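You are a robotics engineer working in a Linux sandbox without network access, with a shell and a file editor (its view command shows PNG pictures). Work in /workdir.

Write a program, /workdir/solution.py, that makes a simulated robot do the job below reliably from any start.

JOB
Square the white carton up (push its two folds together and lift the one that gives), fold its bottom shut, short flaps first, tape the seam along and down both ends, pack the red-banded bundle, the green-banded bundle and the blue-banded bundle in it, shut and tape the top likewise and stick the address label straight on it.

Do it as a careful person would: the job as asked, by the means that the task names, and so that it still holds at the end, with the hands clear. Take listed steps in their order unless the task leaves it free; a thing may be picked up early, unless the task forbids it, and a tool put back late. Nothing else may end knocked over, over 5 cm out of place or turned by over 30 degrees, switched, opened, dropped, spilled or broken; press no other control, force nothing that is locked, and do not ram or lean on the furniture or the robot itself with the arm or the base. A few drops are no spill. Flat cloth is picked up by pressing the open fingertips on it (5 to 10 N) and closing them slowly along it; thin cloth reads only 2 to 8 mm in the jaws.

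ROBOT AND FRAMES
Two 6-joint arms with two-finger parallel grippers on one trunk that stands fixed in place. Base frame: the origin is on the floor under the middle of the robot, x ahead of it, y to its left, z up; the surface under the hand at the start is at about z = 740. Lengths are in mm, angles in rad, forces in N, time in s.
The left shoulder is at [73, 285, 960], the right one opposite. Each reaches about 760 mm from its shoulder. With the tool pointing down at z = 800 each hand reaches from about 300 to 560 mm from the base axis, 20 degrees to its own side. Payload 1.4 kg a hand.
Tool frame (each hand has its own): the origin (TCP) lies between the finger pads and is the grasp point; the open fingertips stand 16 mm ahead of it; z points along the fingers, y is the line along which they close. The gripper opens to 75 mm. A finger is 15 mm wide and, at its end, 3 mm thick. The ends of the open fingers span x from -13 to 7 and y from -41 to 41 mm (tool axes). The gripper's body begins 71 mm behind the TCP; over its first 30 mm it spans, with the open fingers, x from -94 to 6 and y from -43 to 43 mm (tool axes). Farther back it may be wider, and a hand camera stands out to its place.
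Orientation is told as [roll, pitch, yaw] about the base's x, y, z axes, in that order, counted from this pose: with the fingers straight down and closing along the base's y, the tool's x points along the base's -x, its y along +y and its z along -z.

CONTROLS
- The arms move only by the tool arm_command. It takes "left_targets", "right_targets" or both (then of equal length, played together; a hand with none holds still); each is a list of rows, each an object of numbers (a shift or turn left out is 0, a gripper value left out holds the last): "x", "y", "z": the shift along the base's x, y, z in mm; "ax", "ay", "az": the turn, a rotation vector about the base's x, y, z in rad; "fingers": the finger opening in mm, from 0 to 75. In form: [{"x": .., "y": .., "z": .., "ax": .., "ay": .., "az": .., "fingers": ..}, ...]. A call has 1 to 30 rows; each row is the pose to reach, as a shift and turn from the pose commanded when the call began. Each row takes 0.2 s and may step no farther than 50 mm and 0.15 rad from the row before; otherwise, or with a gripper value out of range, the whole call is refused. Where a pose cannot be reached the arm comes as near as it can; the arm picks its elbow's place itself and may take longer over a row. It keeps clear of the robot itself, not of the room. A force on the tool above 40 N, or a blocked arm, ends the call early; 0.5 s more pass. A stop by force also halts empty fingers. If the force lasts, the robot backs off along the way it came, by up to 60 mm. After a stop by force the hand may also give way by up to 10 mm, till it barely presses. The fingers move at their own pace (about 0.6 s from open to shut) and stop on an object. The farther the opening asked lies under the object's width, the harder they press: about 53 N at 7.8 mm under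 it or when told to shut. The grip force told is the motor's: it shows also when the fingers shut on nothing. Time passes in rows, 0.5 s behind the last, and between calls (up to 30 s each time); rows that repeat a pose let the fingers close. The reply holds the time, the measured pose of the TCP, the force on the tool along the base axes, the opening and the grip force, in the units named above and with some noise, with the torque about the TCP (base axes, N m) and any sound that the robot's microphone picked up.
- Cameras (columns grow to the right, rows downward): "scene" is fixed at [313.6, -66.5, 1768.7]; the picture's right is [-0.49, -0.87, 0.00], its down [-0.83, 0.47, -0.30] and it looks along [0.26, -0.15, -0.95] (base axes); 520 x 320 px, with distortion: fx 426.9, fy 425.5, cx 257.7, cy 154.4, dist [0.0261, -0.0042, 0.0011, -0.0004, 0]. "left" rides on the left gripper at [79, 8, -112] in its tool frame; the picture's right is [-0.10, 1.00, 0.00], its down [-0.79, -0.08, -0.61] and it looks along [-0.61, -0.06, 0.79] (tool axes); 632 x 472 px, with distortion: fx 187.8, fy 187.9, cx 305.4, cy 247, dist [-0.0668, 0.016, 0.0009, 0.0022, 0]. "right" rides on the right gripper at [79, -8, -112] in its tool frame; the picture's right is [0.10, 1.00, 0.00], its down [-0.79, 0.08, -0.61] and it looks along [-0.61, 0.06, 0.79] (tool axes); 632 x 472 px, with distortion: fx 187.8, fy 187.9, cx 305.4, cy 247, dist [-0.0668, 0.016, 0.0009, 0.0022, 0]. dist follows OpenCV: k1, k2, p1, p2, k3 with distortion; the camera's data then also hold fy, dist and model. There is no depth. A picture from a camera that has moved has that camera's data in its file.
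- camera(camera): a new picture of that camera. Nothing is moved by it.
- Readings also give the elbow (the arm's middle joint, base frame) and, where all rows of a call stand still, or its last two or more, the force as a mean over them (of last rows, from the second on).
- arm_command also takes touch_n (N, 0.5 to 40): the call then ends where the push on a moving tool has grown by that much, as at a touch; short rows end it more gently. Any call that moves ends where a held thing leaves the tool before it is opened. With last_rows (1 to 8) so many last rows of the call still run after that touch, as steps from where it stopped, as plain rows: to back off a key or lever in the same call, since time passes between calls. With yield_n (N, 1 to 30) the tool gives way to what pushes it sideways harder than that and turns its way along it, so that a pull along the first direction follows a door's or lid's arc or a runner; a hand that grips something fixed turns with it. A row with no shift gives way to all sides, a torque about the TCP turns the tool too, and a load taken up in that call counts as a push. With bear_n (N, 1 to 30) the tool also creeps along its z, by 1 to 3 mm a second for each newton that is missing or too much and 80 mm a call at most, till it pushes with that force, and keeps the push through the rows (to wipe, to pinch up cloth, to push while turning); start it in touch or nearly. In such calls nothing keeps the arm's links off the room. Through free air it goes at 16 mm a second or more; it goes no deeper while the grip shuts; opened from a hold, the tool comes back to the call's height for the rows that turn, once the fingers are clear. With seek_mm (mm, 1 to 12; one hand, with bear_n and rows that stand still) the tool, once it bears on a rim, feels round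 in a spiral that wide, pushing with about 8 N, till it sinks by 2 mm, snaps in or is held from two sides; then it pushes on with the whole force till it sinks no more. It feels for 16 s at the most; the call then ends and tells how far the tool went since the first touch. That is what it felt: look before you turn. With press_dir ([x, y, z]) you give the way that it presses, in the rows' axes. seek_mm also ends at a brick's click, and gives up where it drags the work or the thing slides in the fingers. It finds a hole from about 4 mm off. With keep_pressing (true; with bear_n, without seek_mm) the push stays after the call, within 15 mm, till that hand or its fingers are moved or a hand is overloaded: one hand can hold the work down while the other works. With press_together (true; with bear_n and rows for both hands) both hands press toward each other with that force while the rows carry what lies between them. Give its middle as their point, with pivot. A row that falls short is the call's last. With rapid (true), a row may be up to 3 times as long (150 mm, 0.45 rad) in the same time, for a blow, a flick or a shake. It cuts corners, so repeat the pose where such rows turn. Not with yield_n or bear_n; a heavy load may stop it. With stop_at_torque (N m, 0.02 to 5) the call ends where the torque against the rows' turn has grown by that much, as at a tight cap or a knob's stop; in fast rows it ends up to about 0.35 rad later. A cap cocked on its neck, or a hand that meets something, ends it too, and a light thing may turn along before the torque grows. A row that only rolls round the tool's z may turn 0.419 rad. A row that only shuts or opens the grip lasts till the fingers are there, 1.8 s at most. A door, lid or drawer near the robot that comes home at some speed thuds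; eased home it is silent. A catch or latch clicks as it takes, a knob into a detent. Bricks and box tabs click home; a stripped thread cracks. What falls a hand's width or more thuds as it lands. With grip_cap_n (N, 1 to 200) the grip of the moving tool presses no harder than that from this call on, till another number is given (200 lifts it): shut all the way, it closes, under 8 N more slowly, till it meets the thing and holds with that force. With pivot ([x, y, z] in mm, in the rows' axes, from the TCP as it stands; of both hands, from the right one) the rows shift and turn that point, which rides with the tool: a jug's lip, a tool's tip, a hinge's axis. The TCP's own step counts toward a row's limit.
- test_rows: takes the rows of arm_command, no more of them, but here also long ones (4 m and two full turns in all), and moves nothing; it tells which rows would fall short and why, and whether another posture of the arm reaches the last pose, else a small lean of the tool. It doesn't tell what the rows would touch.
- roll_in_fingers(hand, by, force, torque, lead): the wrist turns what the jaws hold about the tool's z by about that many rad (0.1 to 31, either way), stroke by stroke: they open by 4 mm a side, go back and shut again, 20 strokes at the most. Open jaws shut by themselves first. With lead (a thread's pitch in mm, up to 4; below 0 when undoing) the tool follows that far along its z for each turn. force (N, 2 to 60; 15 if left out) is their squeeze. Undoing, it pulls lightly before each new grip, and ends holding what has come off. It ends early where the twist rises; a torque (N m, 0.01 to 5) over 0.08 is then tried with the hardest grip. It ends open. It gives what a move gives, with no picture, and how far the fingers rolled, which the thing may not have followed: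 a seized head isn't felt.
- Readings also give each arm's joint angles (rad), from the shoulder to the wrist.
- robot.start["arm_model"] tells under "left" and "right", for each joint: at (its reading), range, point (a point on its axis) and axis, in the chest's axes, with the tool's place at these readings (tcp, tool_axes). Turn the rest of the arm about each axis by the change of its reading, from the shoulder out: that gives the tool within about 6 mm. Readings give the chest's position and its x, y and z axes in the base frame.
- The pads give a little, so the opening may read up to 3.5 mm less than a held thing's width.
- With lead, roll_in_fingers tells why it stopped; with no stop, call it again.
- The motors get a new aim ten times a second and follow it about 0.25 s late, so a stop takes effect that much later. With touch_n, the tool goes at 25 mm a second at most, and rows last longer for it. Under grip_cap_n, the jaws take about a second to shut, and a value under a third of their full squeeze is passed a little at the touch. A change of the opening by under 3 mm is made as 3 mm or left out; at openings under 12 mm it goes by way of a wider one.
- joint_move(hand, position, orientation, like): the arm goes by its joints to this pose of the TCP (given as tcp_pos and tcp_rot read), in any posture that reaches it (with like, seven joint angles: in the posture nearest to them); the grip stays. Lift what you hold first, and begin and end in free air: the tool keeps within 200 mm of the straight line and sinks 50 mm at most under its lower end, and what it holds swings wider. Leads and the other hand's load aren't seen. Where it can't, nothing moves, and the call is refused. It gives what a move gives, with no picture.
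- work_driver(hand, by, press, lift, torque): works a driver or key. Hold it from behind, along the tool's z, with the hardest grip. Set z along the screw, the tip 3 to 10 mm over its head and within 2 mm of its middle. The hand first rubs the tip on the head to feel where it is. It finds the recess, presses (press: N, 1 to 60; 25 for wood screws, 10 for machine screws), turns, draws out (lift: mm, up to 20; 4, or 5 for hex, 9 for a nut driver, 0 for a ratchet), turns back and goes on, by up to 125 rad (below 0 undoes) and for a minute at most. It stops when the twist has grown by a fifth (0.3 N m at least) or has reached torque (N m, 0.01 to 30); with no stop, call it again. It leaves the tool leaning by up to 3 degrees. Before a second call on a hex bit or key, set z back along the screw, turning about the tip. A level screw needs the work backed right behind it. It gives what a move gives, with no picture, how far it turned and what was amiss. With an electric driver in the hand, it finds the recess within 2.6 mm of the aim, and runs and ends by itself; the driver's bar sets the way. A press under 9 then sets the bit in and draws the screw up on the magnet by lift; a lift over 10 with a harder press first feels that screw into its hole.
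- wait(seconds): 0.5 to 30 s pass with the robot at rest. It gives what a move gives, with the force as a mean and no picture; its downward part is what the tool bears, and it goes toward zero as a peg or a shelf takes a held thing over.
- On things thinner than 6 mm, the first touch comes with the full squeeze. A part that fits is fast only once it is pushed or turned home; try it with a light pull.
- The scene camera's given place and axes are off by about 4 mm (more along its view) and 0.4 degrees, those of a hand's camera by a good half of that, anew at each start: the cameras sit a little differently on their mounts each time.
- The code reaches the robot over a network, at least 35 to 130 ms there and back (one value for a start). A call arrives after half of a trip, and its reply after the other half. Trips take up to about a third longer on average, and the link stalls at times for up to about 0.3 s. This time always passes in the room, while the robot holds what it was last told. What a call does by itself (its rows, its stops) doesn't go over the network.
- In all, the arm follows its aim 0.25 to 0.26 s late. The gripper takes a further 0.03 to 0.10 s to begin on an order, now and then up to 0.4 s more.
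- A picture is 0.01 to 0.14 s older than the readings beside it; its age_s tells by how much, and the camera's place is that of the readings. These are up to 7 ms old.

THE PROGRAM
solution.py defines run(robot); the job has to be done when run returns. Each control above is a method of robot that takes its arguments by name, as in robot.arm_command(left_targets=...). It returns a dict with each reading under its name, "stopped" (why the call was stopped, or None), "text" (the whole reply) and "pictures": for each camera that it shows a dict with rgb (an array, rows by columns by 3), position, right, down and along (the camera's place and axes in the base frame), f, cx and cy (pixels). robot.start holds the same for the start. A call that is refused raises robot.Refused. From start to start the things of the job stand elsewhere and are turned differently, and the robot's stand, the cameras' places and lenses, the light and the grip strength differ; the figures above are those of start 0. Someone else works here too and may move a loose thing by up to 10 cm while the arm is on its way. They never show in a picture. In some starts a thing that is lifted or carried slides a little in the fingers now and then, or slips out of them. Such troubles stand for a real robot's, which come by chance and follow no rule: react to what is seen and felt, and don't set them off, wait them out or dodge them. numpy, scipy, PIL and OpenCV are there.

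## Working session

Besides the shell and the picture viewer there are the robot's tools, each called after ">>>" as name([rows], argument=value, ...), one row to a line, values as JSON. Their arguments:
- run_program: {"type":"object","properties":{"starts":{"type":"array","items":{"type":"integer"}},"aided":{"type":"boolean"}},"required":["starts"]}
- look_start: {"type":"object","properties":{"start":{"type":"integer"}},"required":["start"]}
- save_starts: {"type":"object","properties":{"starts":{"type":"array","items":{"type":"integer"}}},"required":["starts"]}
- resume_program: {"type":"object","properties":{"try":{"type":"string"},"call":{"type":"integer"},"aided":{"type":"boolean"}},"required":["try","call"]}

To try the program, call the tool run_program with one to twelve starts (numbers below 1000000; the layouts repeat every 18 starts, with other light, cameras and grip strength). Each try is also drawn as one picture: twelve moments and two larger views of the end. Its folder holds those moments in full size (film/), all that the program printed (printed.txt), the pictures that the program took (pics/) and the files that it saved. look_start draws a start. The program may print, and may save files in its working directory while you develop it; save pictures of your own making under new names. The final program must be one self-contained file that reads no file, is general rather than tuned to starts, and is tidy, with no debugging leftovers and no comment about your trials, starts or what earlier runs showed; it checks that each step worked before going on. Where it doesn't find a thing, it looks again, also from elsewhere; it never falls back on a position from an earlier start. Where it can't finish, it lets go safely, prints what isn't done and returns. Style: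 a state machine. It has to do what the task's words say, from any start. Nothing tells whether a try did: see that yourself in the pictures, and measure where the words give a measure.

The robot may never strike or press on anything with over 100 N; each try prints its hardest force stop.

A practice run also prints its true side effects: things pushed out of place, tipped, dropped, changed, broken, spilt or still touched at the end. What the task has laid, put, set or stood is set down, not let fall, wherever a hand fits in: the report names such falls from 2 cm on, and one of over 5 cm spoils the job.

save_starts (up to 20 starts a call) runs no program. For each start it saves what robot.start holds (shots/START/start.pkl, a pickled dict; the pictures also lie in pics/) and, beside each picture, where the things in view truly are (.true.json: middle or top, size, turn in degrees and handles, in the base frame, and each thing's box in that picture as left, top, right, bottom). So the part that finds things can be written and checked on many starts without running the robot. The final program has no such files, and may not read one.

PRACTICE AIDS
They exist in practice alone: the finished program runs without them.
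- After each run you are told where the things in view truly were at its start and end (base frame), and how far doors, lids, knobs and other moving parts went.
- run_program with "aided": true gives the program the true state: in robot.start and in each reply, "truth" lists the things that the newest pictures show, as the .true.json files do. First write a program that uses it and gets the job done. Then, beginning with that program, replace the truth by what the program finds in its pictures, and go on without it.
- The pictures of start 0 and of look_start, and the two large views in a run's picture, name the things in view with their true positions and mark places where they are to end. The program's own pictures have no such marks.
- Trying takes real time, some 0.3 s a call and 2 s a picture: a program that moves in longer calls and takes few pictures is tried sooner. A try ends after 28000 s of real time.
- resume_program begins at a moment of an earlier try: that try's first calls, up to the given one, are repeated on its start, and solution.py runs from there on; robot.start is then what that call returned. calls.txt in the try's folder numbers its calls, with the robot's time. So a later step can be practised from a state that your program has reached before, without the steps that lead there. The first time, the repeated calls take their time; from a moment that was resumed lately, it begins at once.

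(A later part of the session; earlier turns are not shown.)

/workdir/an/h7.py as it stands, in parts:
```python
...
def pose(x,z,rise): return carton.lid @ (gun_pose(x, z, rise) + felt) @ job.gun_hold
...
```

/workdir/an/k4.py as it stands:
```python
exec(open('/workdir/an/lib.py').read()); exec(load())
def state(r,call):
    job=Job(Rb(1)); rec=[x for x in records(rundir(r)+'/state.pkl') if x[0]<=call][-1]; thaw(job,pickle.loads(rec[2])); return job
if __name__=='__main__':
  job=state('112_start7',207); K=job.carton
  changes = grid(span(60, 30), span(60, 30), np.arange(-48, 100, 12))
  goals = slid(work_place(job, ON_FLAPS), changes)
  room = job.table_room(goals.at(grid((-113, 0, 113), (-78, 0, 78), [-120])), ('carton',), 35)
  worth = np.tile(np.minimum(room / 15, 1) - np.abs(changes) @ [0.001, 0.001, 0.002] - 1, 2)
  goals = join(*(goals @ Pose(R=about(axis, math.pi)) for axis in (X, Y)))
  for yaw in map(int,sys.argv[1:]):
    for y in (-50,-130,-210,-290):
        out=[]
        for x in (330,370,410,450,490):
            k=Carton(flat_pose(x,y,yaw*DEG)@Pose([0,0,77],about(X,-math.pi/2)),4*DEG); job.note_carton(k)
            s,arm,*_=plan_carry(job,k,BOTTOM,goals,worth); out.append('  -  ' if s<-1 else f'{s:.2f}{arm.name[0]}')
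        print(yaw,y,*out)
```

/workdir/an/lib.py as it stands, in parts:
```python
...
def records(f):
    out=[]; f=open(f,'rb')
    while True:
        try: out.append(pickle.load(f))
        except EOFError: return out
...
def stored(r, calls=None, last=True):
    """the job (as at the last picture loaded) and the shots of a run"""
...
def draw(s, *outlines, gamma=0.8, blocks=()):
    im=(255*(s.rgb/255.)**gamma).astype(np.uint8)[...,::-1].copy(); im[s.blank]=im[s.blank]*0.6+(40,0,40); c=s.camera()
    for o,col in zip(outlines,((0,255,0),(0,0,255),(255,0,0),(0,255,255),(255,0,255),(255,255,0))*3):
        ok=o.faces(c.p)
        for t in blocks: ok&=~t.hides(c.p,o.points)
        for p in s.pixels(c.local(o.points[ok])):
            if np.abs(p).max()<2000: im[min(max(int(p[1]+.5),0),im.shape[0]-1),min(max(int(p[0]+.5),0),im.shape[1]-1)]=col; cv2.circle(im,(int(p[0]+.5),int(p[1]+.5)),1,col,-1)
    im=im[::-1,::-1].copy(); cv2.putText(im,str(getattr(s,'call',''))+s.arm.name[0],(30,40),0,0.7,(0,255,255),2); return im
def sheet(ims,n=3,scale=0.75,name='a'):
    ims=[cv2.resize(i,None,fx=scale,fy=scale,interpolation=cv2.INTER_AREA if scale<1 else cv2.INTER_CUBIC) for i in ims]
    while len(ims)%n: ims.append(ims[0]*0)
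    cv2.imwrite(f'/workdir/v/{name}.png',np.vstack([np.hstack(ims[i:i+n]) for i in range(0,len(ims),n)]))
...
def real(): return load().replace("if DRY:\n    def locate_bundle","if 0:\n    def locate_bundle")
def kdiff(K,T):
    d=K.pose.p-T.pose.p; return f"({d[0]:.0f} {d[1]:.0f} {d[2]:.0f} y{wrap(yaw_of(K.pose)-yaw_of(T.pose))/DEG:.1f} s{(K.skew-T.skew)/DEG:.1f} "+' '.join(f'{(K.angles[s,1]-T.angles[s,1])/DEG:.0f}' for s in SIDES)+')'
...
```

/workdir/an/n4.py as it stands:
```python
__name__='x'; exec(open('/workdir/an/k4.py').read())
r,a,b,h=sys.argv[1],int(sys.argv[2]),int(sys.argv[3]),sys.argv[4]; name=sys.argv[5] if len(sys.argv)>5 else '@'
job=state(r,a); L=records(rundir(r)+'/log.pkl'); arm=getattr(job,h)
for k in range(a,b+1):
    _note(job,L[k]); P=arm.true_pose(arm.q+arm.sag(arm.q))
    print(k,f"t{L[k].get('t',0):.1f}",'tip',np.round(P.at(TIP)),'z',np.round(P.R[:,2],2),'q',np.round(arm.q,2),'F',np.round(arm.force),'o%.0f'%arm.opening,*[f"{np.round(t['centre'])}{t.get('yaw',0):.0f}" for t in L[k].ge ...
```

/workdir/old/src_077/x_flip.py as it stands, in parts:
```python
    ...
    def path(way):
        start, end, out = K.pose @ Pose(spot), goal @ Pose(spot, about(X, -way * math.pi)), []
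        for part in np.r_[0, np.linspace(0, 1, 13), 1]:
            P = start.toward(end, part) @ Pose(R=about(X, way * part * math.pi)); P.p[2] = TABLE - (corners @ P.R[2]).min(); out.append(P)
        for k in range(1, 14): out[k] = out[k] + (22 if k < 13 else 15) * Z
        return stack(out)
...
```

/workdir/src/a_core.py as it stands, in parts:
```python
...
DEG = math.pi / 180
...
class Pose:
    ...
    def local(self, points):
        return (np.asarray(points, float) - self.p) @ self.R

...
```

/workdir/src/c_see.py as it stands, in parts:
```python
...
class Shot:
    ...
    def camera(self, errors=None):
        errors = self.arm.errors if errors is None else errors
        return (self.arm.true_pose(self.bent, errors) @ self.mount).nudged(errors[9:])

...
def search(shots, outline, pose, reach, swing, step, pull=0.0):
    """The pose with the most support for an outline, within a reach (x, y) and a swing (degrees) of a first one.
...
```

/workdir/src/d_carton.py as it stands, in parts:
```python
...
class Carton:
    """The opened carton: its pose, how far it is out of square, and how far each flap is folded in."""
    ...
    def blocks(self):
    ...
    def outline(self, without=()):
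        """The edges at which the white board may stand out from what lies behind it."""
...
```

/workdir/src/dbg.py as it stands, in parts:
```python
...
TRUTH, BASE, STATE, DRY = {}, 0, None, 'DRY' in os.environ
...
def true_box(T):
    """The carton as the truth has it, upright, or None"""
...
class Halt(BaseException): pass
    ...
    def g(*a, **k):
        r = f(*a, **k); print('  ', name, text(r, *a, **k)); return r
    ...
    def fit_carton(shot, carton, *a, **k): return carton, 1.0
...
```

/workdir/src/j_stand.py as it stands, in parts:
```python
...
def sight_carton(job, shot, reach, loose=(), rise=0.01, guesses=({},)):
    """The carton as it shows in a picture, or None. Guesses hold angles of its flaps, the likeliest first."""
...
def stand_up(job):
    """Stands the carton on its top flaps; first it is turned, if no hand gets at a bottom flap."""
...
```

```bash
cd /workdir && cat > an/p4.py <<'E'
__name__='x'; exec(open('/workdir/an/lib.py').read()); exec(real())
ims=[]
for c in (166,169,176,179,182,184):
    job,shots=stored('117_start116',(c,)); s=shots[0]; TRUTH.clear(); TRUTH.update(s.truth); T=true_box(s.truth); K0=job.carton
    K=sight_carton(job,s,45) or K0
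    print(c,kdiff(K0,T),kdiff(K,T),np.round(s.camera().p),T.skew/DEG)
    others=[t for n,t in job.things.items() if not n.startswith(('carton','wall'))]
    f=fit_carton([s],Carton(T.pose,T.skew,K0.angles),{},0.01,others); g=fit_carton([s],K,{},0.01,others); print('   from truth',kdiff(f[0],T),round(f[1],2),'vs',round(g[1],2))
    ims.append(draw(s,K.outline(),T.outline(),blocks=list(T.blocks().values())))
sheet(ims,3,0.85)
E
python3 an/p4.py
```

```text
166 (-5 -30 -1 y-2.6 s-2 0 0 0 -0) (5 7 -1 y-0.4 s8 0 1 2 -0) [ 253. -169. 1103.] 7.099999999999994
   from truth (5 7 -0 y-0.4 s8 0 1 0 -0) 0.82 vs 0.92
169 (5 7 -1 y-0.4 s8 0 1 2 0) (3 2 -1 y-0.7 s4 1 1 3 0) [ 281. -140. 1163.] 7.099999999999994
   from truth (4 4 -0 y-0.7 s6 0 1 3 0) 0.89 vs 0.91
176 (5 0 -1 y-4.4 s3 1 1 2 -0) (4 -1 -1 y-0.5 s2 2 2 3 -0) [ 330. -123. 1212.] 10.200000000000003
   from truth (5 1 -0 y-0.5 s4 2 1 3 -0) 0.99 vs 1.0
179 (4 -1 -1 y-0.5 s2 2 2 3 -0) (10 5 -1 y-0.8 s9 1 2 2 -0) [ 248. -220. 1175.] 10.200000000000003
   from truth (3 -5 -0 y-0.7 s1 1 2 4 -0) 0.69 vs 0.84
182 (10 5 -1 y-0.8 s9 1 2 2 -0) (12 10 -1 y-0.8 s12 0 2 2 -0) [ 368. -266. 1177.] 10.200000000000003
   from truth (8 5 -0 y-0.7 s8 1 2 3 -0) 0.8 vs 0.87
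184 (17 -13 -14 y-0.9 s23 -0 2 0 -0) (17 -13 -14 y-0.9 s23 -0 2 0 -0) [ 306.   39. 1004.] -0.5999999999999943
   from truth (-2 -2 0 y-0.7 s0 -0 2 0 -0) 0.0 vs 0.0
```

View /workdir/v/a.png

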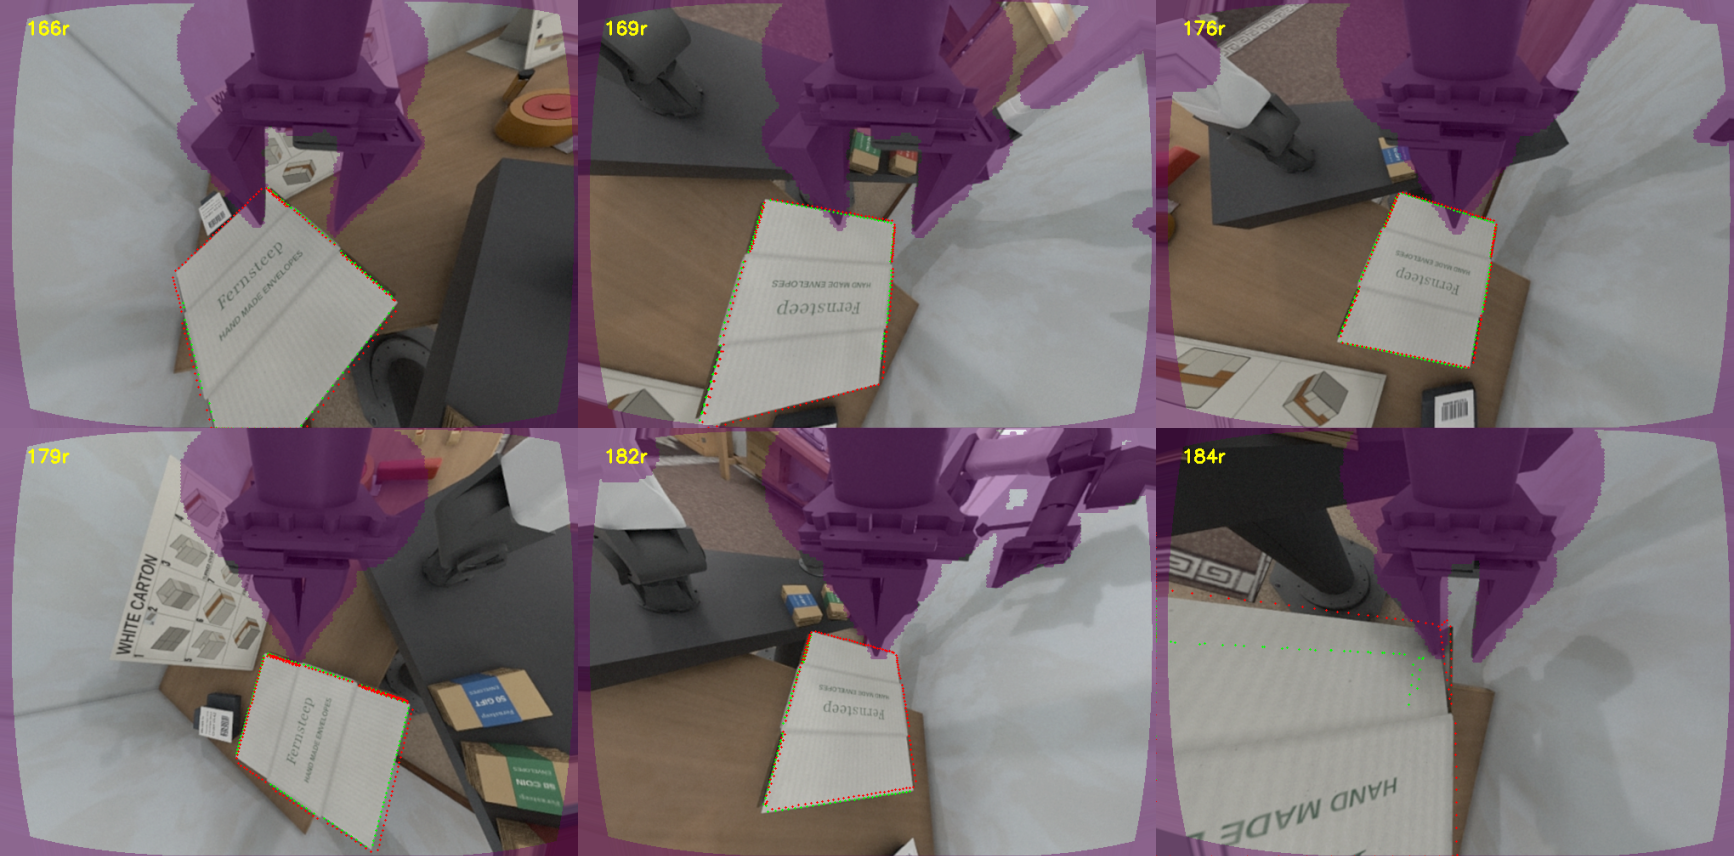

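```bash
cd /workdir && cat > an/p5.py <<'E'
__name__='x'; exec(open('/workdir/an/lib.py').read()); exec(real())
import re
rows=[]
for d in sorted(glob.glob('/workdir/runs/11[247]_*')):
    if not os.path.exists(d+'/shots.pkl'): continue
    txt=open(d+'/printed.txt').read()
    m=re.search(r'-> stand_up(.*?)(at the flap|$)',txt,re.S)
    if not m: continue
    S={int(c):v for c,v in re.findall(r'sight_carton (\d+)r \((.*?)\)',m.group(1))}
    for call,name,pic,fz,T in records(d+'/shots.pkl'):
        if call in S:
            TRUTH.clear(); TRUTH.update(T); K=true_box(T)
            if K is None or abs(K.skew)>0.4: continue
            e=K.pose.local(np.array(pic['position'])); sk=float(re.search(r's(-?\d+)',S[call]).group(1))
            if -e[1]>280: rows.append((round(math.degrees(math.atan2(e[2],e[0]))),round(math.hypot(e[0],e[2])),round(-e[1]),sk))
rows=np.array(rows); print(len(rows))
for lo,hi in ((0,100),(100,160),(160,220),(220,400)):
    print(lo,hi,[(int(a),int(s)) for a,r,h,s in sorted(map(tuple,rows)) if lo<=r<hi])
E
python3 an/p5.py
```

```text
86
0 100 [(-113, -1), (-103, -14), (-99, 2), (-50, -3), (-47, 2), (-34, 2), (-11, 4), (-2, 3), (6, 2)]
100 160 [(-136, 0), (-125, -14), (-109, 1), (-108, -4), (-100, 1), (-99, 2), (-89, -12), (-86, 0), (-74, 0), (-68, 4), (-67, 3), (-58, 0), (-57, 4), (-57, -10), (-51, 8), (-48, 3), (-40, 5), (-34, 6), (-24, 4), (-23, 10), (-22, 8), (-12, 3), (-7, 8), (-3, -13), (-1, 0), (56, 3)]
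160 220 [(-129, 0), (-127, 0), (-117, 1), (-111, 0), (-107, 1), (-106, 1), (-103, -4), (-97, 1), (-85, -3), (-85, -1), (-83, 0), (-83, 6), (-79, 0), (-79, 0), (-76, -1), (-76, -1), (-72, -1), (-69, -1), (-64, -1), (-57, -11), (-55, -1), (-54, 5), (-51, 0), (-46, 4), (-41, 5), (-38, -4), (-33, -1), (-29, 5), (-28, 5), (-27, 8), (-22, 1), (-20, 0), (-18, -1), (-16, -1), (-15, 0), (-14, 9), (-10, 6), (-10, 10), (-9, -1), (-6, 0), (4, 0), (8, 0), (12, -1), (17, 6), (17, -1), (19, -1), (32, 12)]
220 400 [(-61, 1), (-54, 0), (-21, 8), (43, 10)]
```

```bash
cd /workdir && python3 - <<'E'
import glob,re,collections
D=collections.defaultdict(list)
for d in sorted(glob.glob('/workdir/runs/11[247]_*')):
    st=''
    for l in open(d+'/printed.txt'):
        m=re.search(r'-> (\w+)',l)
        if m: st=m.group(1)
        m=re.match(r'\s+\[(\d+)\] (\d+) (-?[\d.]+) \|.* L(-?\d+) R(-?\d+) F(-?\d+) B(-?\d+).*\| l(-?\d+),(-?\d+),(-?\d+) r(-?\d+),(-?\d+),(-?\d+)',l)
        if m and st.startswith('fold'): D[st].append((max(int(m.group(10)),int(m.group(13))),d[-12:],m.group(1),m.group(2),m.group(4,5,6,7)))
for st,v in D.items():
    v=[x for x in v if x[1] not in('117_start124','117_start116')]
    print(st,len(v),sorted(v)[-6:])
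E
cat src/m_flip.py; awk '/-> turn_over/{p=1} p' runs/117_start118/printed.txt | sed 's/  */ /g; s/L-*0 R-*0 F-*0 B-*0//' | cut -c1-170 | head -24
```

```text
fold_short 171 [(9, '114_start123', '519', '7', ('78', '0', '1', '1')), (9, '117_start111', '470', '7', ('79', '0', '0', '1')), (9, '117_start121', '566', '7', ('79', '0', '0', '1')), (10, '114_start123', '520', '7', ('79', '0', '1', '1')), (10, '117_start121', '565', '7', ('79', '0', '0', '1')), (11, '114_start123', '518', '7', ('77', '0', '1', '1'))]
fold_long 168 [(4, '117_start115', '277', '3', ('90', '90', '90', '15')), (5, '/112_start11', '631', '5', ('107', '101', '42', '-1')), (5, '/112_start11', '637', '3', ('90', '90', '90', '-3')), (5, '117_start111', '524', '5', ('104', '92', '45', '-1')), (6, '114_start108', '703', '5', ('102', '95', '43', '0')), (8, '117_start121', '675', '5', ('101', '95', '43', '1'))]


# ---------------------------------------------------------------- turning the carton over

SPREAD = 40.0


def rolling_path(carton, goal, angle):
    """The carton's poses as it is lifted, rolled about its length by an angle, and set down at a goal."""
    corners, end = carton_corners(carton.at(Pose())), goal @ Pose(R=about(X, -angle))
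    parts = np.r_[0, np.linspace(0, 1, round(abs(angle) / (15 * DEG)) + 1), 1]
    poses = stack([carton.pose.toward(end, part) @ Pose(R=about(X, part * angle)) for part in parts])
    lift = np.r_[0, np.full(len(parts) - 2, 20), 0]
    return poses + (TABLE + lift - poses.at(corners)[..., 2].min(-1))[:, None] * Z


def plan_roll(job, carton, goal, angle):
    """The score of a roll, the carton's path, and the poses of both tools along it.

    The spread left fingertips bear on the left wall and turn it; the right ones serve as a pivot.
    """
    path, own, ease = rolling_path(carton, goal, angle), carton.at(Pose()), dict(ignore=('arm', 'carton'))
    height, leans, options = own.balls()[:, 2].mean(), span(30, 7.5) * DEG, []
    for roll in np.arange(0, 360, 15) * DEG:
        turns = about(Z, roll) @ READ_UPRIGHT @ about(Y, leans)
        grips = own.wall('left') @ placed([0, height, BOARD] + 9 * np.abs(np.sin(leans))[:, None] * Z, turns, TIP - 3 * X)
        scores = job.rate(job.left, path[:, None] @ grips, opening=SPREAD, **ease) - np.abs(leans) / 3
        if scores.max(1).min() > 0:
            chosen, score = job.sequence(scores, grips.R, 2.0)
            options.append((score, path @ grips[chosen]))
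    if not options:
        return -9, path, None
    score, left = max(options, key=lambda option: option[0])
    along = path.R[len(path.p) // 2, :, 0]
    turns = TURNS[TURNS[:, :, 2] @ along < -0.75]
    right = placed((path @ own.wall('right')).at([0, height, BOARD + 2])[:, None], turns, TIP)
    scores = np.minimum(job.rate(job.right, right, opening=0, **ease),
                        hand_room(own, Pose(10 * X) @ path.inverse()[:, None] @ right, 0) / 8).min(0)
    apart_from = right[[0, -1]] + 22 * path.R[[0, -1], None, :, 0]
    scores = np.minimum(scores, job.rate(job.right, apart_from, opening=0, **ease).min(0) + 0.25)
    best = (scores - 2 * np.maximum(0.87 + turns[:, :, 2] @ along, 0)).argmax()
    room = min((thing.distance(path.at(own.balls()[:, :3])).min() for name, thing in job.things.items()
                if not name.startswith('carton')))
    return min(score, scores[best], room / 25), path, {job.left: left, job.right: right[:, best]}


def carry_between(job, path, tools, fingers=(SPREAD, SPREAD)):
    """Squeezes the carton between both hands, takes it along a path, and lets go."""
    inward = {arm: arm.side * path.R[:, :, 0] for arm in tools}
    for arm in (job.right, job.left):
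        job.travel(arm, tools[arm][0] + -22 * inward[arm][0], fingers[job.arms.index(arm)])
        job.settle(arm, 2)

    def hold(stages, force, gap=0, down=0):
        job.follow({arm: [Step(tools[arm][k] + -gap * inward[arm][k], force * inward[arm][k] - down * Z)
                          for k in stages] for arm in tools}, 70 if len(stages) > 1 else 40)
        job.trace(stages[-1], force)
        return norm(job.left.true_pose().at(TIP) - job.right.true_pose().at(TIP))

    hold([0], 0, 2)
    hold([0], 3)
    for arm in tools:
        tools[arm] += np.clip(lag(arm) @ inward[arm][0], -10, 10) * inward[arm]
    width, last = hold([0], 6.5), len(path.p) - 1
    for stage in range(1, last, 2):
        if hold([stage, min(stage + 1, last - 1)], 6.5) < width - 25:
            raise Failed('the carton has slipped from between the hands')
    hold([last], 6.5, down=1)
    hold([last], 0)
    hold([last], 0, 24)
    job.note_carton(job.carton.at(path[last]).righted())


def roll_carton(job, goal, angles):
    """Takes the carton between both hands, rolls it over about its length and sets it down near a goal."""
    plans = []
    for change in grid((0, -20, -40, -60, -85), (0, 25), [0]):
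        if max((plan[0] for plan in plans), default=0) < 0.45:
            plans += [plan_roll(job, job.carton, slid(goal, change), angle) for angle in angles]
    score, path, tools = max(plans, key=lambda plan: plan[0])
    job.trace('roll', np.round([plan[0] for plan in plans], 2), goal.p, path.p[-1])
    if score < 0.05:
        raise Failed('the hands cannot turn the carton over here')
    carry_between(job, path, tools, (SPREAD, 0))


def plan_slide(job, goal):
    """The score of sliding the shut carton between both hands to a goal, its path, and the poses of both tools."""
    own, tools = job.carton.at(Pose()), {}
    path = stack([job.carton.pose.toward(goal, part) for part in np.linspace(0, 1, 4)])
    scores = [job.table_room(path[1:].at(grid(span(113, 38), span(78, 39), (-45, 0, 50))), ('carton',), 45).min() / 20]
    leans, spins, tilts = grid(np.arange(10, 81, 14), (0, 180), span(30, 15)).T * DEG
    for arm, side in zip(job.arms, SHORT) if scores[0] > 0 else ():
        wall, out = own.wall(side), SIDES[side]
        grips = placed(wall.at([0, 8, 12]), wall.R @ about(Z, tilts) @ about(X, leans) @ axes(-Y, y=X) @ about(Z, spins), TIP)
        gaps = hand_room(own, grips, SPREAD)
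        grips += -gaps[:, None] * out
        poses = join(path[:, None] @ grips, path[[0, -1], None] @ (grips + 35 * out))
        score = np.minimum(job.rate(arm, poses, opening=SPREAD, ignore=('arm', 'carton')).min(0), gaps + 2)
        best = (np.minimum(score, 0.8) - np.abs(tilts) / 3 - np.abs(leans - 0.7) / 10).argmax()
        tools[arm] = path @ grips[best]
        scores.append(score[best])
    return min(scores), path, tools


def turn_over(job):
    """Stands the carton on its taped bottom."""
    job.rest(job.left)
    roll_carton(job, work_place(job, ON_BOTTOM) @ Pose(R=about(X, math.pi)), (math.pi, -math.pi))
    return line_up
[417] -> turn_over t=0 real=1277
 [418] roll [0.16 0.16 0.16 0.16 0.17 0.16 0.17 0.16 0.52 0.16] [ 464. -176. 793.5] [ 424. -176. 790.5] | [ 416. -192. 866.] yaw -95 th 92 L90 R90 F90 B90 | l2,0,-2 r1,2,
 [424] 0 0 | [ 416. -192. 866.] yaw -95 th 92 L90 R90 F90 B90 | l-1,-1,4 r1,-0,-3
 [425] 0 3 | [ 416. -192. 866.] yaw -95 th 92 L90 R90 F90 B90 | l3,-2,6 r0,-2,-1
 [426] 0 6.5 | [ 416. -192. 866.] yaw -94 th 92 L90 R90 F90 B90 | l0,0,5 r-0,-1,-1
 [427] 2 6.5 | [ 418. -192. 898.] yaw -94 [0. 0.18 0.98] th 92 L90 R90 F90 B90 | l1,2,4 r1,-2,-5
 [428] 4 6.5 | [ 422. -191. 902.] yaw -92 [0.02 0.49 0.87] th 92 L90 R90 F90 B90 | l3,4,6 r2,-2,-3
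 [429] 6 6.5 | [ 428. -190. 878.] yaw -92 [0. 0.69 0.72] th 92 L90 R90 F90 B90 f7 | l4,14,11 r3,0,1
 [430] 8 6.5 | [ 432. -187. 877.] yaw 89 [ 0. 0.72 -0.7 ] th 88 L-1 R0 F7 B1 | l-4,10,-10 r-3,7,-6
 [431] 10 6.5 | [ 425. -184. 866.] yaw 91 [-0.05 0.95 -0.3 ] th 88 L-1 R0 F1 B1 | l-2,-4,-5 r-2,-1,0
 [432] 12 6.5 | [ 421. -180. 843.] yaw 90 [-0.1 0.98 0.18] th 88 L-1 R0 F1 B1 | l-0,-6,-5 r-1,4,1
 [433] 13 6.5 | [ 426. -182. 832.] yaw 89 [-0.07 0.99 0.12] th 88 L-1 R0 F1 B1 | l-4,8,5 r-4,6,3
 [434] 14 6.5 | [ 430. -187. 818.] yaw 89 [ 0. 1. -0.] th 88 L-1 R0 F1 B1 | l-8,24,6 r-8,3,5
 [435] 14 0 | [ 429. -183. 818.] yaw 88 [ 0. 1. -0.] th 88 L-1 R0 F1 B1 | l-0,9,4 r-5,2,0
 [436] 14 0 | [ 429. -183. 818.] yaw 88 [ 0. 1. -0.] th 88 L-1 R0 F1 B1 | l-2,-2,-1 r1,-0,-1
[436] -> line_up t=888 real=1340
 sight_carton 439r None
 sight_carton 441r None
 sight_carton 444r None
 sight_carton 447r None
 sight_carton 450r None
 sight_carton 453r None
 FAIL 453 Failed the carton is not to be seen at: line_up:2022 < g:3170 < find_carton:1873
line_up: the carton is not to be seen
```

```bash
cd /workdir && for r in 117_start111 117_start115 117_start117 117_start121 114_start10 114_start108 114_start123; do echo == $r; awk '/-> turn_over/{p=1} /-> line_up/{p=0} p' runs/$r/printed.txt | sed 's/  */ /g; s/L-*[0-9]* R-*[0-9]* F-*[0-9]* B-*[0-9]*//; s/th [0-9]*//; s/\[[0-9]*\] //' | cut -c1-120 | sed -n '5,13p' | awk '{printf "%s\n",$0}' | sed 's/| \[ *[0-9]*\. *-*[0-9]*\. *\([0-9]*\)\.\] yaw -*[0-9]*/z\1/' | tr '\n' ';' | sed 's/ 6.5//g; s/  */ /g'; echo; done; python3 an/n4.py 117_start118 425 435 left;  python3 an/n4.py 117_start118 425 431 right
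```

```text
== 117_start111
 0 z866 | l0,-2,2 r-0,-3,-0; 2 z885 [-0.02 -0.27 0.96] | l-0,3,-11 r-1,-3,-4; 4 z886 [ 0.02 -0.72 -0.7 ] | l-1,6,10 r-1,-2,3; 6 z849 [ 0.02 -0.97 -0.25] | l0,11,8 r2,-4,2; 8 z837 [ 0.08 -0.97 0.23] | l-3,1,-1 r-1,3,2; 10 z839 [ 0.06 -0.71 0.7 ] | l-2,5,-2 r-1,3,3; 12 z823 [-0.03 0.27 0.96] | l3,-4,-5 r0,-4,1; 13 z806 | l2,-2,-6 r-1,-4,-1; 14 z794 | l3,-2,-1 r-1,-3,-1;
== 117_start115
 0 z866 | l-0,-4,-0 r-0,-1,-2; 2 z894 [-0.03 0.23 0.97] | l1,-8,-3 r0,-2,-7; 4 z897 [-0.01 0.69 0.72] | l-0,-9,-4 r1,-4,-1; 6 z866 [ 0.01 0.96 -0.28] | l1,-4,1 r1,1,-1; 8 z844 [0.03 0.97 0.24] | l2,-7,-4 r2,-5,-4; 10 z847 [0.01 0.72 0.69] | l2,-5,-5 r2,-1,-6; 12 z818 [-0.02 -0.29 0.96] | l-1,-6,-8 r-2,-0,1; 13 z797 [-0.01 -0.04 1. ] | l-0,-7,-9 r-2,0,2; 14 z793 | l2,-5,6 r-0,0,-2;
== 117_start117
 0 z866 | l0,-3,-0 r-0,-0,-4; 2 z896 [-0.02 0.24 0.97] | l1,-6,-2 r1,-2,-7; 4 z901 [0.04 0.7 0.72] | l0,-7,-3 r0,-3,-2; 6 z869 [-0.08 0.95 -0.3 ] | l2,-11,-4 r1,-0,1; 8 z850 [-0.07 0.98 0.21] | l3,-10,-6 r3,-7,-4; 10 z836 [-0.01 0.94 0.35] | l2,-10,-9 r2,-7,-5; 12 z829 [ 0. -0.62 0.79] | l-1,0,-3 r-2,0,-1; 13 z818 [-0. -0.38 0.93] | l0,-2,2 r0,1,1; 14 z797 [-0. -0.06 1. ] | l0,-1,-1 r-0,-2,-5;
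== 117_start121
 0 z866 | l0,-3,3 r0,-2,-1; 2 z899 [0.01 0.23 0.97] | l1,-2,2 r1,-2,-4; 4 z902 [0.05 0.69 0.72] | l1,-6,1 r1,-1,-1; 6 z869 [-0.06 0.96 -0.29] | l-1,-6,-6 r-0,1,1; 8 z851 [-0.03 0.98 0.22] | l-2,-1,-6 r-0,-2,-0; 10 z852 [-0.03 0.74 0.67] | l-1,-0,-9 r-0,-2,1; 12 z831 [ 0.01 -0.31 0.95] | l1,-4,-6 r0,1,2; 13 z811 [-0. -0.05 1. ] | l1,-4,-5 r-0,-0,1; 14 z793 | l3,-5,-2 r1,-0,-1;
== 114_start10

== 114_start108
 0 z866 | l0,-0,8 r1,-1,-5; 2 z897 [-0. 0.24 0.97] | l1,-1,5 r0,-4,-9; 4 z905 [0.02 0.7 0.71] | l3,-0,9 r1,-4,-3; 6 z872 [-0. 0.96 -0.26] | l-3,7,-4 r-2,-5,-1; 8 z848 [-0.01 0.98 0.21] | l-1,0,-5 r1,-9,-5; 10 z850 [-0.02 0.75 0.66] | l-1,0,-8 r1,-6,-8; 12 z838 [ 0.01 -0.31 0.95] | l2,-4,0 r1,1,-1; 13 z818 [ 0.02 -0.05 1. ] | l1,-2,-2 r0,-1,-2; 14 z796 [ 0. -0.04 1. ] | l2,-4,-3 r1,-2,-6;
== 114_start123
 0 z866 | l0,-2,4 r-0,-1,2; 2 z887 [-0.01 -0.29 0.96] | l0,3,-7 r-0,-3,-4; 4 z887 [ 0.01 -0.73 -0.68] | l-1,5,10 r-1,-3,3; 6 z854 [ 0.03 -0.97 -0.23] | l-0,4,5 r-0,-2,2; 8 z840 [ 0.1 -0.96 0.27] | l-1,-1,2 r-1,6,2; 10 z852 [-0.08 0.71 0.7 ] | l2,6,-1 r2,-4,1; 12 z835 [-0.05 0.25 0.97] | l1,7,-1 r0,-6,0; 13 z822 | l1,5,1 r-0,-8,-0; 14 z797 | l0,3,-5 r-1,-7,-3;
425 t865.7 tip [410. -76. 863.] z [ 0.24 -0.91 -0.34] q [ 0.53  0.74  2.12 -0.88  0.83  1.91] F [ 2.  0. -1.] o40
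426 t866.8 tip [412. -77. 862.] z [ 0.24 -0.91 -0.34] q [ 0.53  0.75  2.12 -0.89  0.85  1.92] F [1. 8. 0.] o40
427 t868.9 tip [416. -78. 896.] z [ 0.23 -0.95 -0.2 ] q [ 0.51  0.75  2.09 -1.05  0.76  1.81] F [-1.  7.  0.] o40
428 t871.5 tip [421. -79. 899.] z [ 0.05 -1.   -0.02] q [ 0.46  0.91  1.88 -1.25  0.51  1.48] F [0. 7. 2.] o40
429 t874.0 tip [428. -79. 877.] z [-0.05 -1.   -0.02] q [ 0.46  0.95  1.78 -1.19  0.4   0.94] F [2. 6. 2.] o40
430 t876.5 tip [428. -75. 862.] z [-0.09 -0.99 -0.13] q [ 0.47  0.82  1.82 -0.81  0.39  0.16] F [2. 6. 1.] o40
431 t878.7 tip [421. -71. 853.] z [ 0.01 -0.99 -0.16] q [ 0.51  0.73  2.03 -0.94  0.53 -0.29] F [ 4.  4. -4.] o40
432 t881.2 tip [420. -66. 832.] z [ 0.18 -0.95 -0.24] q [ 0.6   0.68  2.22 -1.06  0.8  -0.79] F [ 2.  4. -2.] o40
433 t883.1 tip [424. -66. 830.] z [ 0.33 -0.91 -0.24] q [ 0.68  0.7   2.31 -1.22  1.04 -1.01] F [1. 8. 1.] o40
434 t884.5 tip [425. -70. 825.] z [ 0.41 -0.87 -0.28] q [ 0.74  0.7   2.3  -1.2   1.19 -1.02] F [-2. 13.  6.] o40
435 t886.2 tip [426. -61. 810.] z [ 0.43 -0.84 -0.33] q [ 0.73  0.7   2.31 -1.15  1.22 -1.02] F [ 1. -0. -1.] o40
425 t865.7 tip [ 394. -303.  855.] z [ 0.45  0.86 -0.23] q [-0.55  0.72  1.91  0.78  0.26 -0.39] F [-2. -0. -2.] o0
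426 t866.8 tip [ 395. -302.  854.] z [ 0.45  0.86 -0.23] q [-0.55  0.72  1.91  0.75  0.25 -0.36] F [ 1. -8. -1.] o0
427 t868.9 tip [ 401. -302.  885.] z [ 0.45  0.86 -0.24] q [-0.54  0.63  1.89  0.81  0.26 -0.33] F [-1. -5. -2.] o0
428 t871.5 tip [ 412. -302.  889.] z [ 0.45  0.86 -0.24] q [-0.52  0.62  1.88  0.75  0.26 -0.25] F [-1. -4.  0.] o0
429 t874.0 tip [ 421. -300.  862.] z [ 0.45  0.86 -0.24] q [-0.5   0.7   1.88  0.61  0.25 -0.17] F [-2. -5.  1.] o0
430 t876.5 tip [ 427. -298.  860.] z [ 0.47  0.87 -0.19] q [-0.5   0.74  1.88  0.53  0.2  -0.11] F [-0. -6.  2.] o0
431 t878.7 tip [ 429. -295.  857.] z [ 0.45  0.86 -0.22] q [-0.48  0.72  1.88  0.5   0.23 -0.1 ] F [ 1. -7. -1.] o0
```

```bash
cd /workdir && awk '/^\[6[0-9][0-9]\] -> fold_long/{p=1} p' runs/117_start121/printed.txt | sed 's/  */ /g' | cut -c1-190 | grep -v "sight_carton\|^ *$" | tail -42;  python3 an/n4.py 117_start117 108 118 left green | cut -c1-170; grep -n "hook\|FAIL 116" runs/117_start117/printed.txt | cut -c1-250
```

```text
 [709] shut | [ 465. -241. 792.] yaw -87 th 88 L90 R90 F90 B90 | l-3,3,4 r1,-0,-1
[709] -> swing t=0 real=1876
 [709] swing [-2.1 -1.6 -1. -0.3 -0.1 -0.1 -0.1 -0.8 -0.2 -0.7 -1.2 -1.7 -2.3] -2.0 | [ 465. -241. 792.] yaw -87 th 88 L90 R90 F90 B90 | l-3,3,4 r1,-0,-1
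[709] -> take_gun t=0 real=1876
 locate 711 0.90 (-9 2 2.2) z-0
 locate 714 0.95 (-9 -0 1.6) z1
 [720] hold [-80.18 -25.72 -3.59] [-0.03 -0.26 -0.78] | [ 465. -241. 792.] yaw -87 th 88 L90 R90 F90 B90 | l-3,3,3 r-1,1,-3
[720] -> tape t=0 real=1900
 [723] hold [-79.47 -25.46 -6.07] [-0.05 -1.46 0.11] | [ 465. -241. 792.] yaw -87 th 88 L90 R90 F90 B90 | l-3,3,4 r1,-2,0
 [724] 140 -41 85 | [ 465. -241. 792.] yaw -87 th 88 L90 R90 F90 B90 | l-3,3,4 r2,0,-1
 [729] 126.0 -41.0 85.0 -7.0 | [ 465. -242. 792.] yaw -87 th 88 L90 R90 F90 B90 | l-3,3,4 r-2,-1,0
 [730] 126.0 -13.0 85.0 -6.0 -1.0 | [ 465. -241. 792.] yaw -87 th 88 L90 R90 F90 B90 | l-3,3,4 r-1,2,4
 [732] 104 22 82 | [ 465. -241. 792.] yaw -87 th 88 L90 R90 F90 B90 | l-3,3,3 r2,-1,1
 [733] 104.0 16.0 82.0 0.0 3.0 | [ 465. -241. 792.] yaw -87 th 88 L90 R90 F90 B90 | l-3,3,3 r-1,-5,-3
 [734] 104.0 16.0 82.0 0.0 7.0 | [ 465. -241. 792.] yaw -87 th 88 L90 R90 F90 B90 | l-3,3,3 r-1,-5,-1
 [735] 25.0 16.0 82.0 -1.0 7.0 | [ 465. -241. 792.] yaw -87 th 88 L90 R90 F90 B90 | l-3,3,3 r-4,-3,-0
 [739] -82.0 16.0 29.0 -1.0 7.0 | [ 465. -241. 792.] yaw -87 th 88 L90 R90 F90 B90 | l1,0,-2 r-1,-0,2
 [740] -100.0 16.0 18.0 -1.0 7.0 | [ 465. -241. 792.] yaw -87 th 88 L90 R90 F90 B90 | l1,1,-2 r0,0,2
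 [741] -133 -21 -10 | [ 465. -241. 792.] yaw -87 th 88 L90 R90 F90 B90 | l1,1,-2 r-0,1,4
 [742] steady 19.24967944789759 14.772222080577947 1.317327755132738 [-45. -25. 3.] [ 0.71 -0.35 -0.61] | [ 465. -241. 792.] yaw -87 th 88 L90 R90 F90 B90 | l1,1,-2 r-0,0,1
SHORT 745 left row 15 (row 15: the arm would meet the other arm; short by 6.0 mm and 0.017 rad)
 FAIL 746 Stopped a move was cut short: left hand out of reach, approached as far as the arm can at: tape:2514 < follow:505
tape: a move was cut short: left hand out of reach, approached as far as the arm can
HEARD 753 snap, rip, snap
[753] -> check_tape t=1482 real=2051
 find_carton (-16 2 -2 y-0.2 s-2 0 0 0 0)
 [759] right [8 8 8 8] [0 0 0 0] | [ 456. -268. 792.] yaw -99 th 88 L90 R90 F90 B90 | l1,2,0 r-0,-0,1
 [762] left [0 0 8 8] [0 0 0 0] | [ 456. -268. 792.] yaw -99 th 88 L90 R90 F90 B90 | l-1,-1,0 r-1,-0,-1
 FAIL 762 Failed the tape does not run down the left end at: check_tape:2542
check_tape: the tape does not run down the left end
[765] -> review_flaps t=1508 real=2076
 find_carton (-16 -1 -1 y0.3 s-2 0 0 0 0)
[769] -> line_up t=0 real=2087
 find_carton (-14 -1 -1 y-0.1 s-2 0 0 0 0)
 [774] line up -8.4 0.11 [ 450. -224. 790.51] -88 | [ 456. -268. 792.] yaw -99 th 88 L90 R90 F90 B90 | l-1,1,-0 r0,-1,-1
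 FAIL 774 Failed the carton cannot be set in place at: line_up:2033
line_up: the carton cannot be set in place
[777] -> line_up t=1542 real=2108
 find_carton (-15 4 -1 y0.4 s-2 0 0 0 0)
 [781] line up -7.52 0.11 [ 450. -224. 790.51] -88 | [ 456. -268. 792.] yaw -99 th 88 L90 R90 F90 B90 | l-1,-0,0 r0,-0,-0
 FAIL 781 Failed the carton cannot be set in place at: line_up:2033
end 781
108 t0.0 tip [511. 106. 875.] z [ 0.48 -0.13 -0.87] q [0.32 0.45 1.76 0.41 1.59 1.61] F [ 2. -1.  0.] o0 [655.  32. 767.]-104
109 t226.7 tip [654.  30. 813.] z [ 0.53 -0.22 -0.82] q [ 0.5   1.11  0.93  0.48  1.64 -1.78] F [ 4. -2.  0.] o0 [655.  32. 767.]-104
110 t0.0 tip [654.  30. 813.] z [ 0.53 -0.22 -0.82] q [ 0.5   1.11  0.93  0.48  1.64 -1.78] F [ 4. -2.  0.] o0 [655.  32. 767.]-104
111 t227.9 tip [631.  20. 793.] z [ 0.52 -0.22 -0.83] q [ 0.54  1.07  1.08  0.38  1.66 -1.76] F [ 3. -1.  0.] o0 [654.  31. 767.]-104
112 t228.8 tip [629.  19. 795.] z [ 0.52 -0.22 -0.83] q [ 0.54  1.06  1.08  0.39  1.66 -1.75] F [ 7. -3. -1.] o0 [654.  31. 767.]-104
113 t230.9 tip [633.  19. 788.] z [ 0.54 -0.22 -0.82] q [ 0.54  1.08  1.09  0.34  1.67 -1.75] F [-4.  2.  6.] o0 [660.  29. 767.]-103
114 t234.9 tip [569.  37. 741.] z [ 0.42 -0.17 -0.89] q [ 0.57  1.01  1.37  0.3   1.66 -1.71] F [ 1. -0.  0.] o0
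115 t235.7 tip [570.  38. 741.] z [ 0.42 -0.17 -0.89] q [ 0.57  1.01  1.37  0.29  1.66 -1.72] F [-1.  1. -0.] o0
116 t236.5 tip [569.  37. 741.] z [ 0.42 -0.17 -0.89] q [ 0.57  1.01  1.37  0.29  1.66 -1.71] F [0. 0. 0.] o0
117 t237.3 tip [569.  37. 741.] z [ 0.42 -0.17 -0.89] q [ 0.57  1.01  1.37  0.29  1.66 -1.71] F [-2.  0. -0.] o0
118 t238.1 tip [570.  38. 741.] z [ 0.42 -0.17 -0.89] q [ 0.57  1.    1.37  0.29  1.66 -1.72] F [-0.  0.  0.] o0
23:   [99] hook 1.79 [ 0.63 -0.02 -0.77] [-114.19   40.01    0.  ] 9 | [ 324. -227.  747.] yaw -135 [ 0. -1. -0.] th 2 L0 R0 F0 B0 | l-1,1,-0 r1,2,1
27:   [108] hook 1.69 [ 0.52 -0.22 -0.82] [-119.85   16.64    0.  ] 9 | [ 324. -227.  747.] yaw -135 [ 0. -1. -0.] th 2 L0 R0 F0 B0 | l1,2,1 r-1,1,0
30:  FAIL 116 Stopped a move was cut short: stopped in row 17 (left hand): the force on the tool passed its limit at 40 N (the readings are from after the stop); the commanded pose is now the measured one at: shelve:1690 < bring_on:1676 < draw_nearer
```

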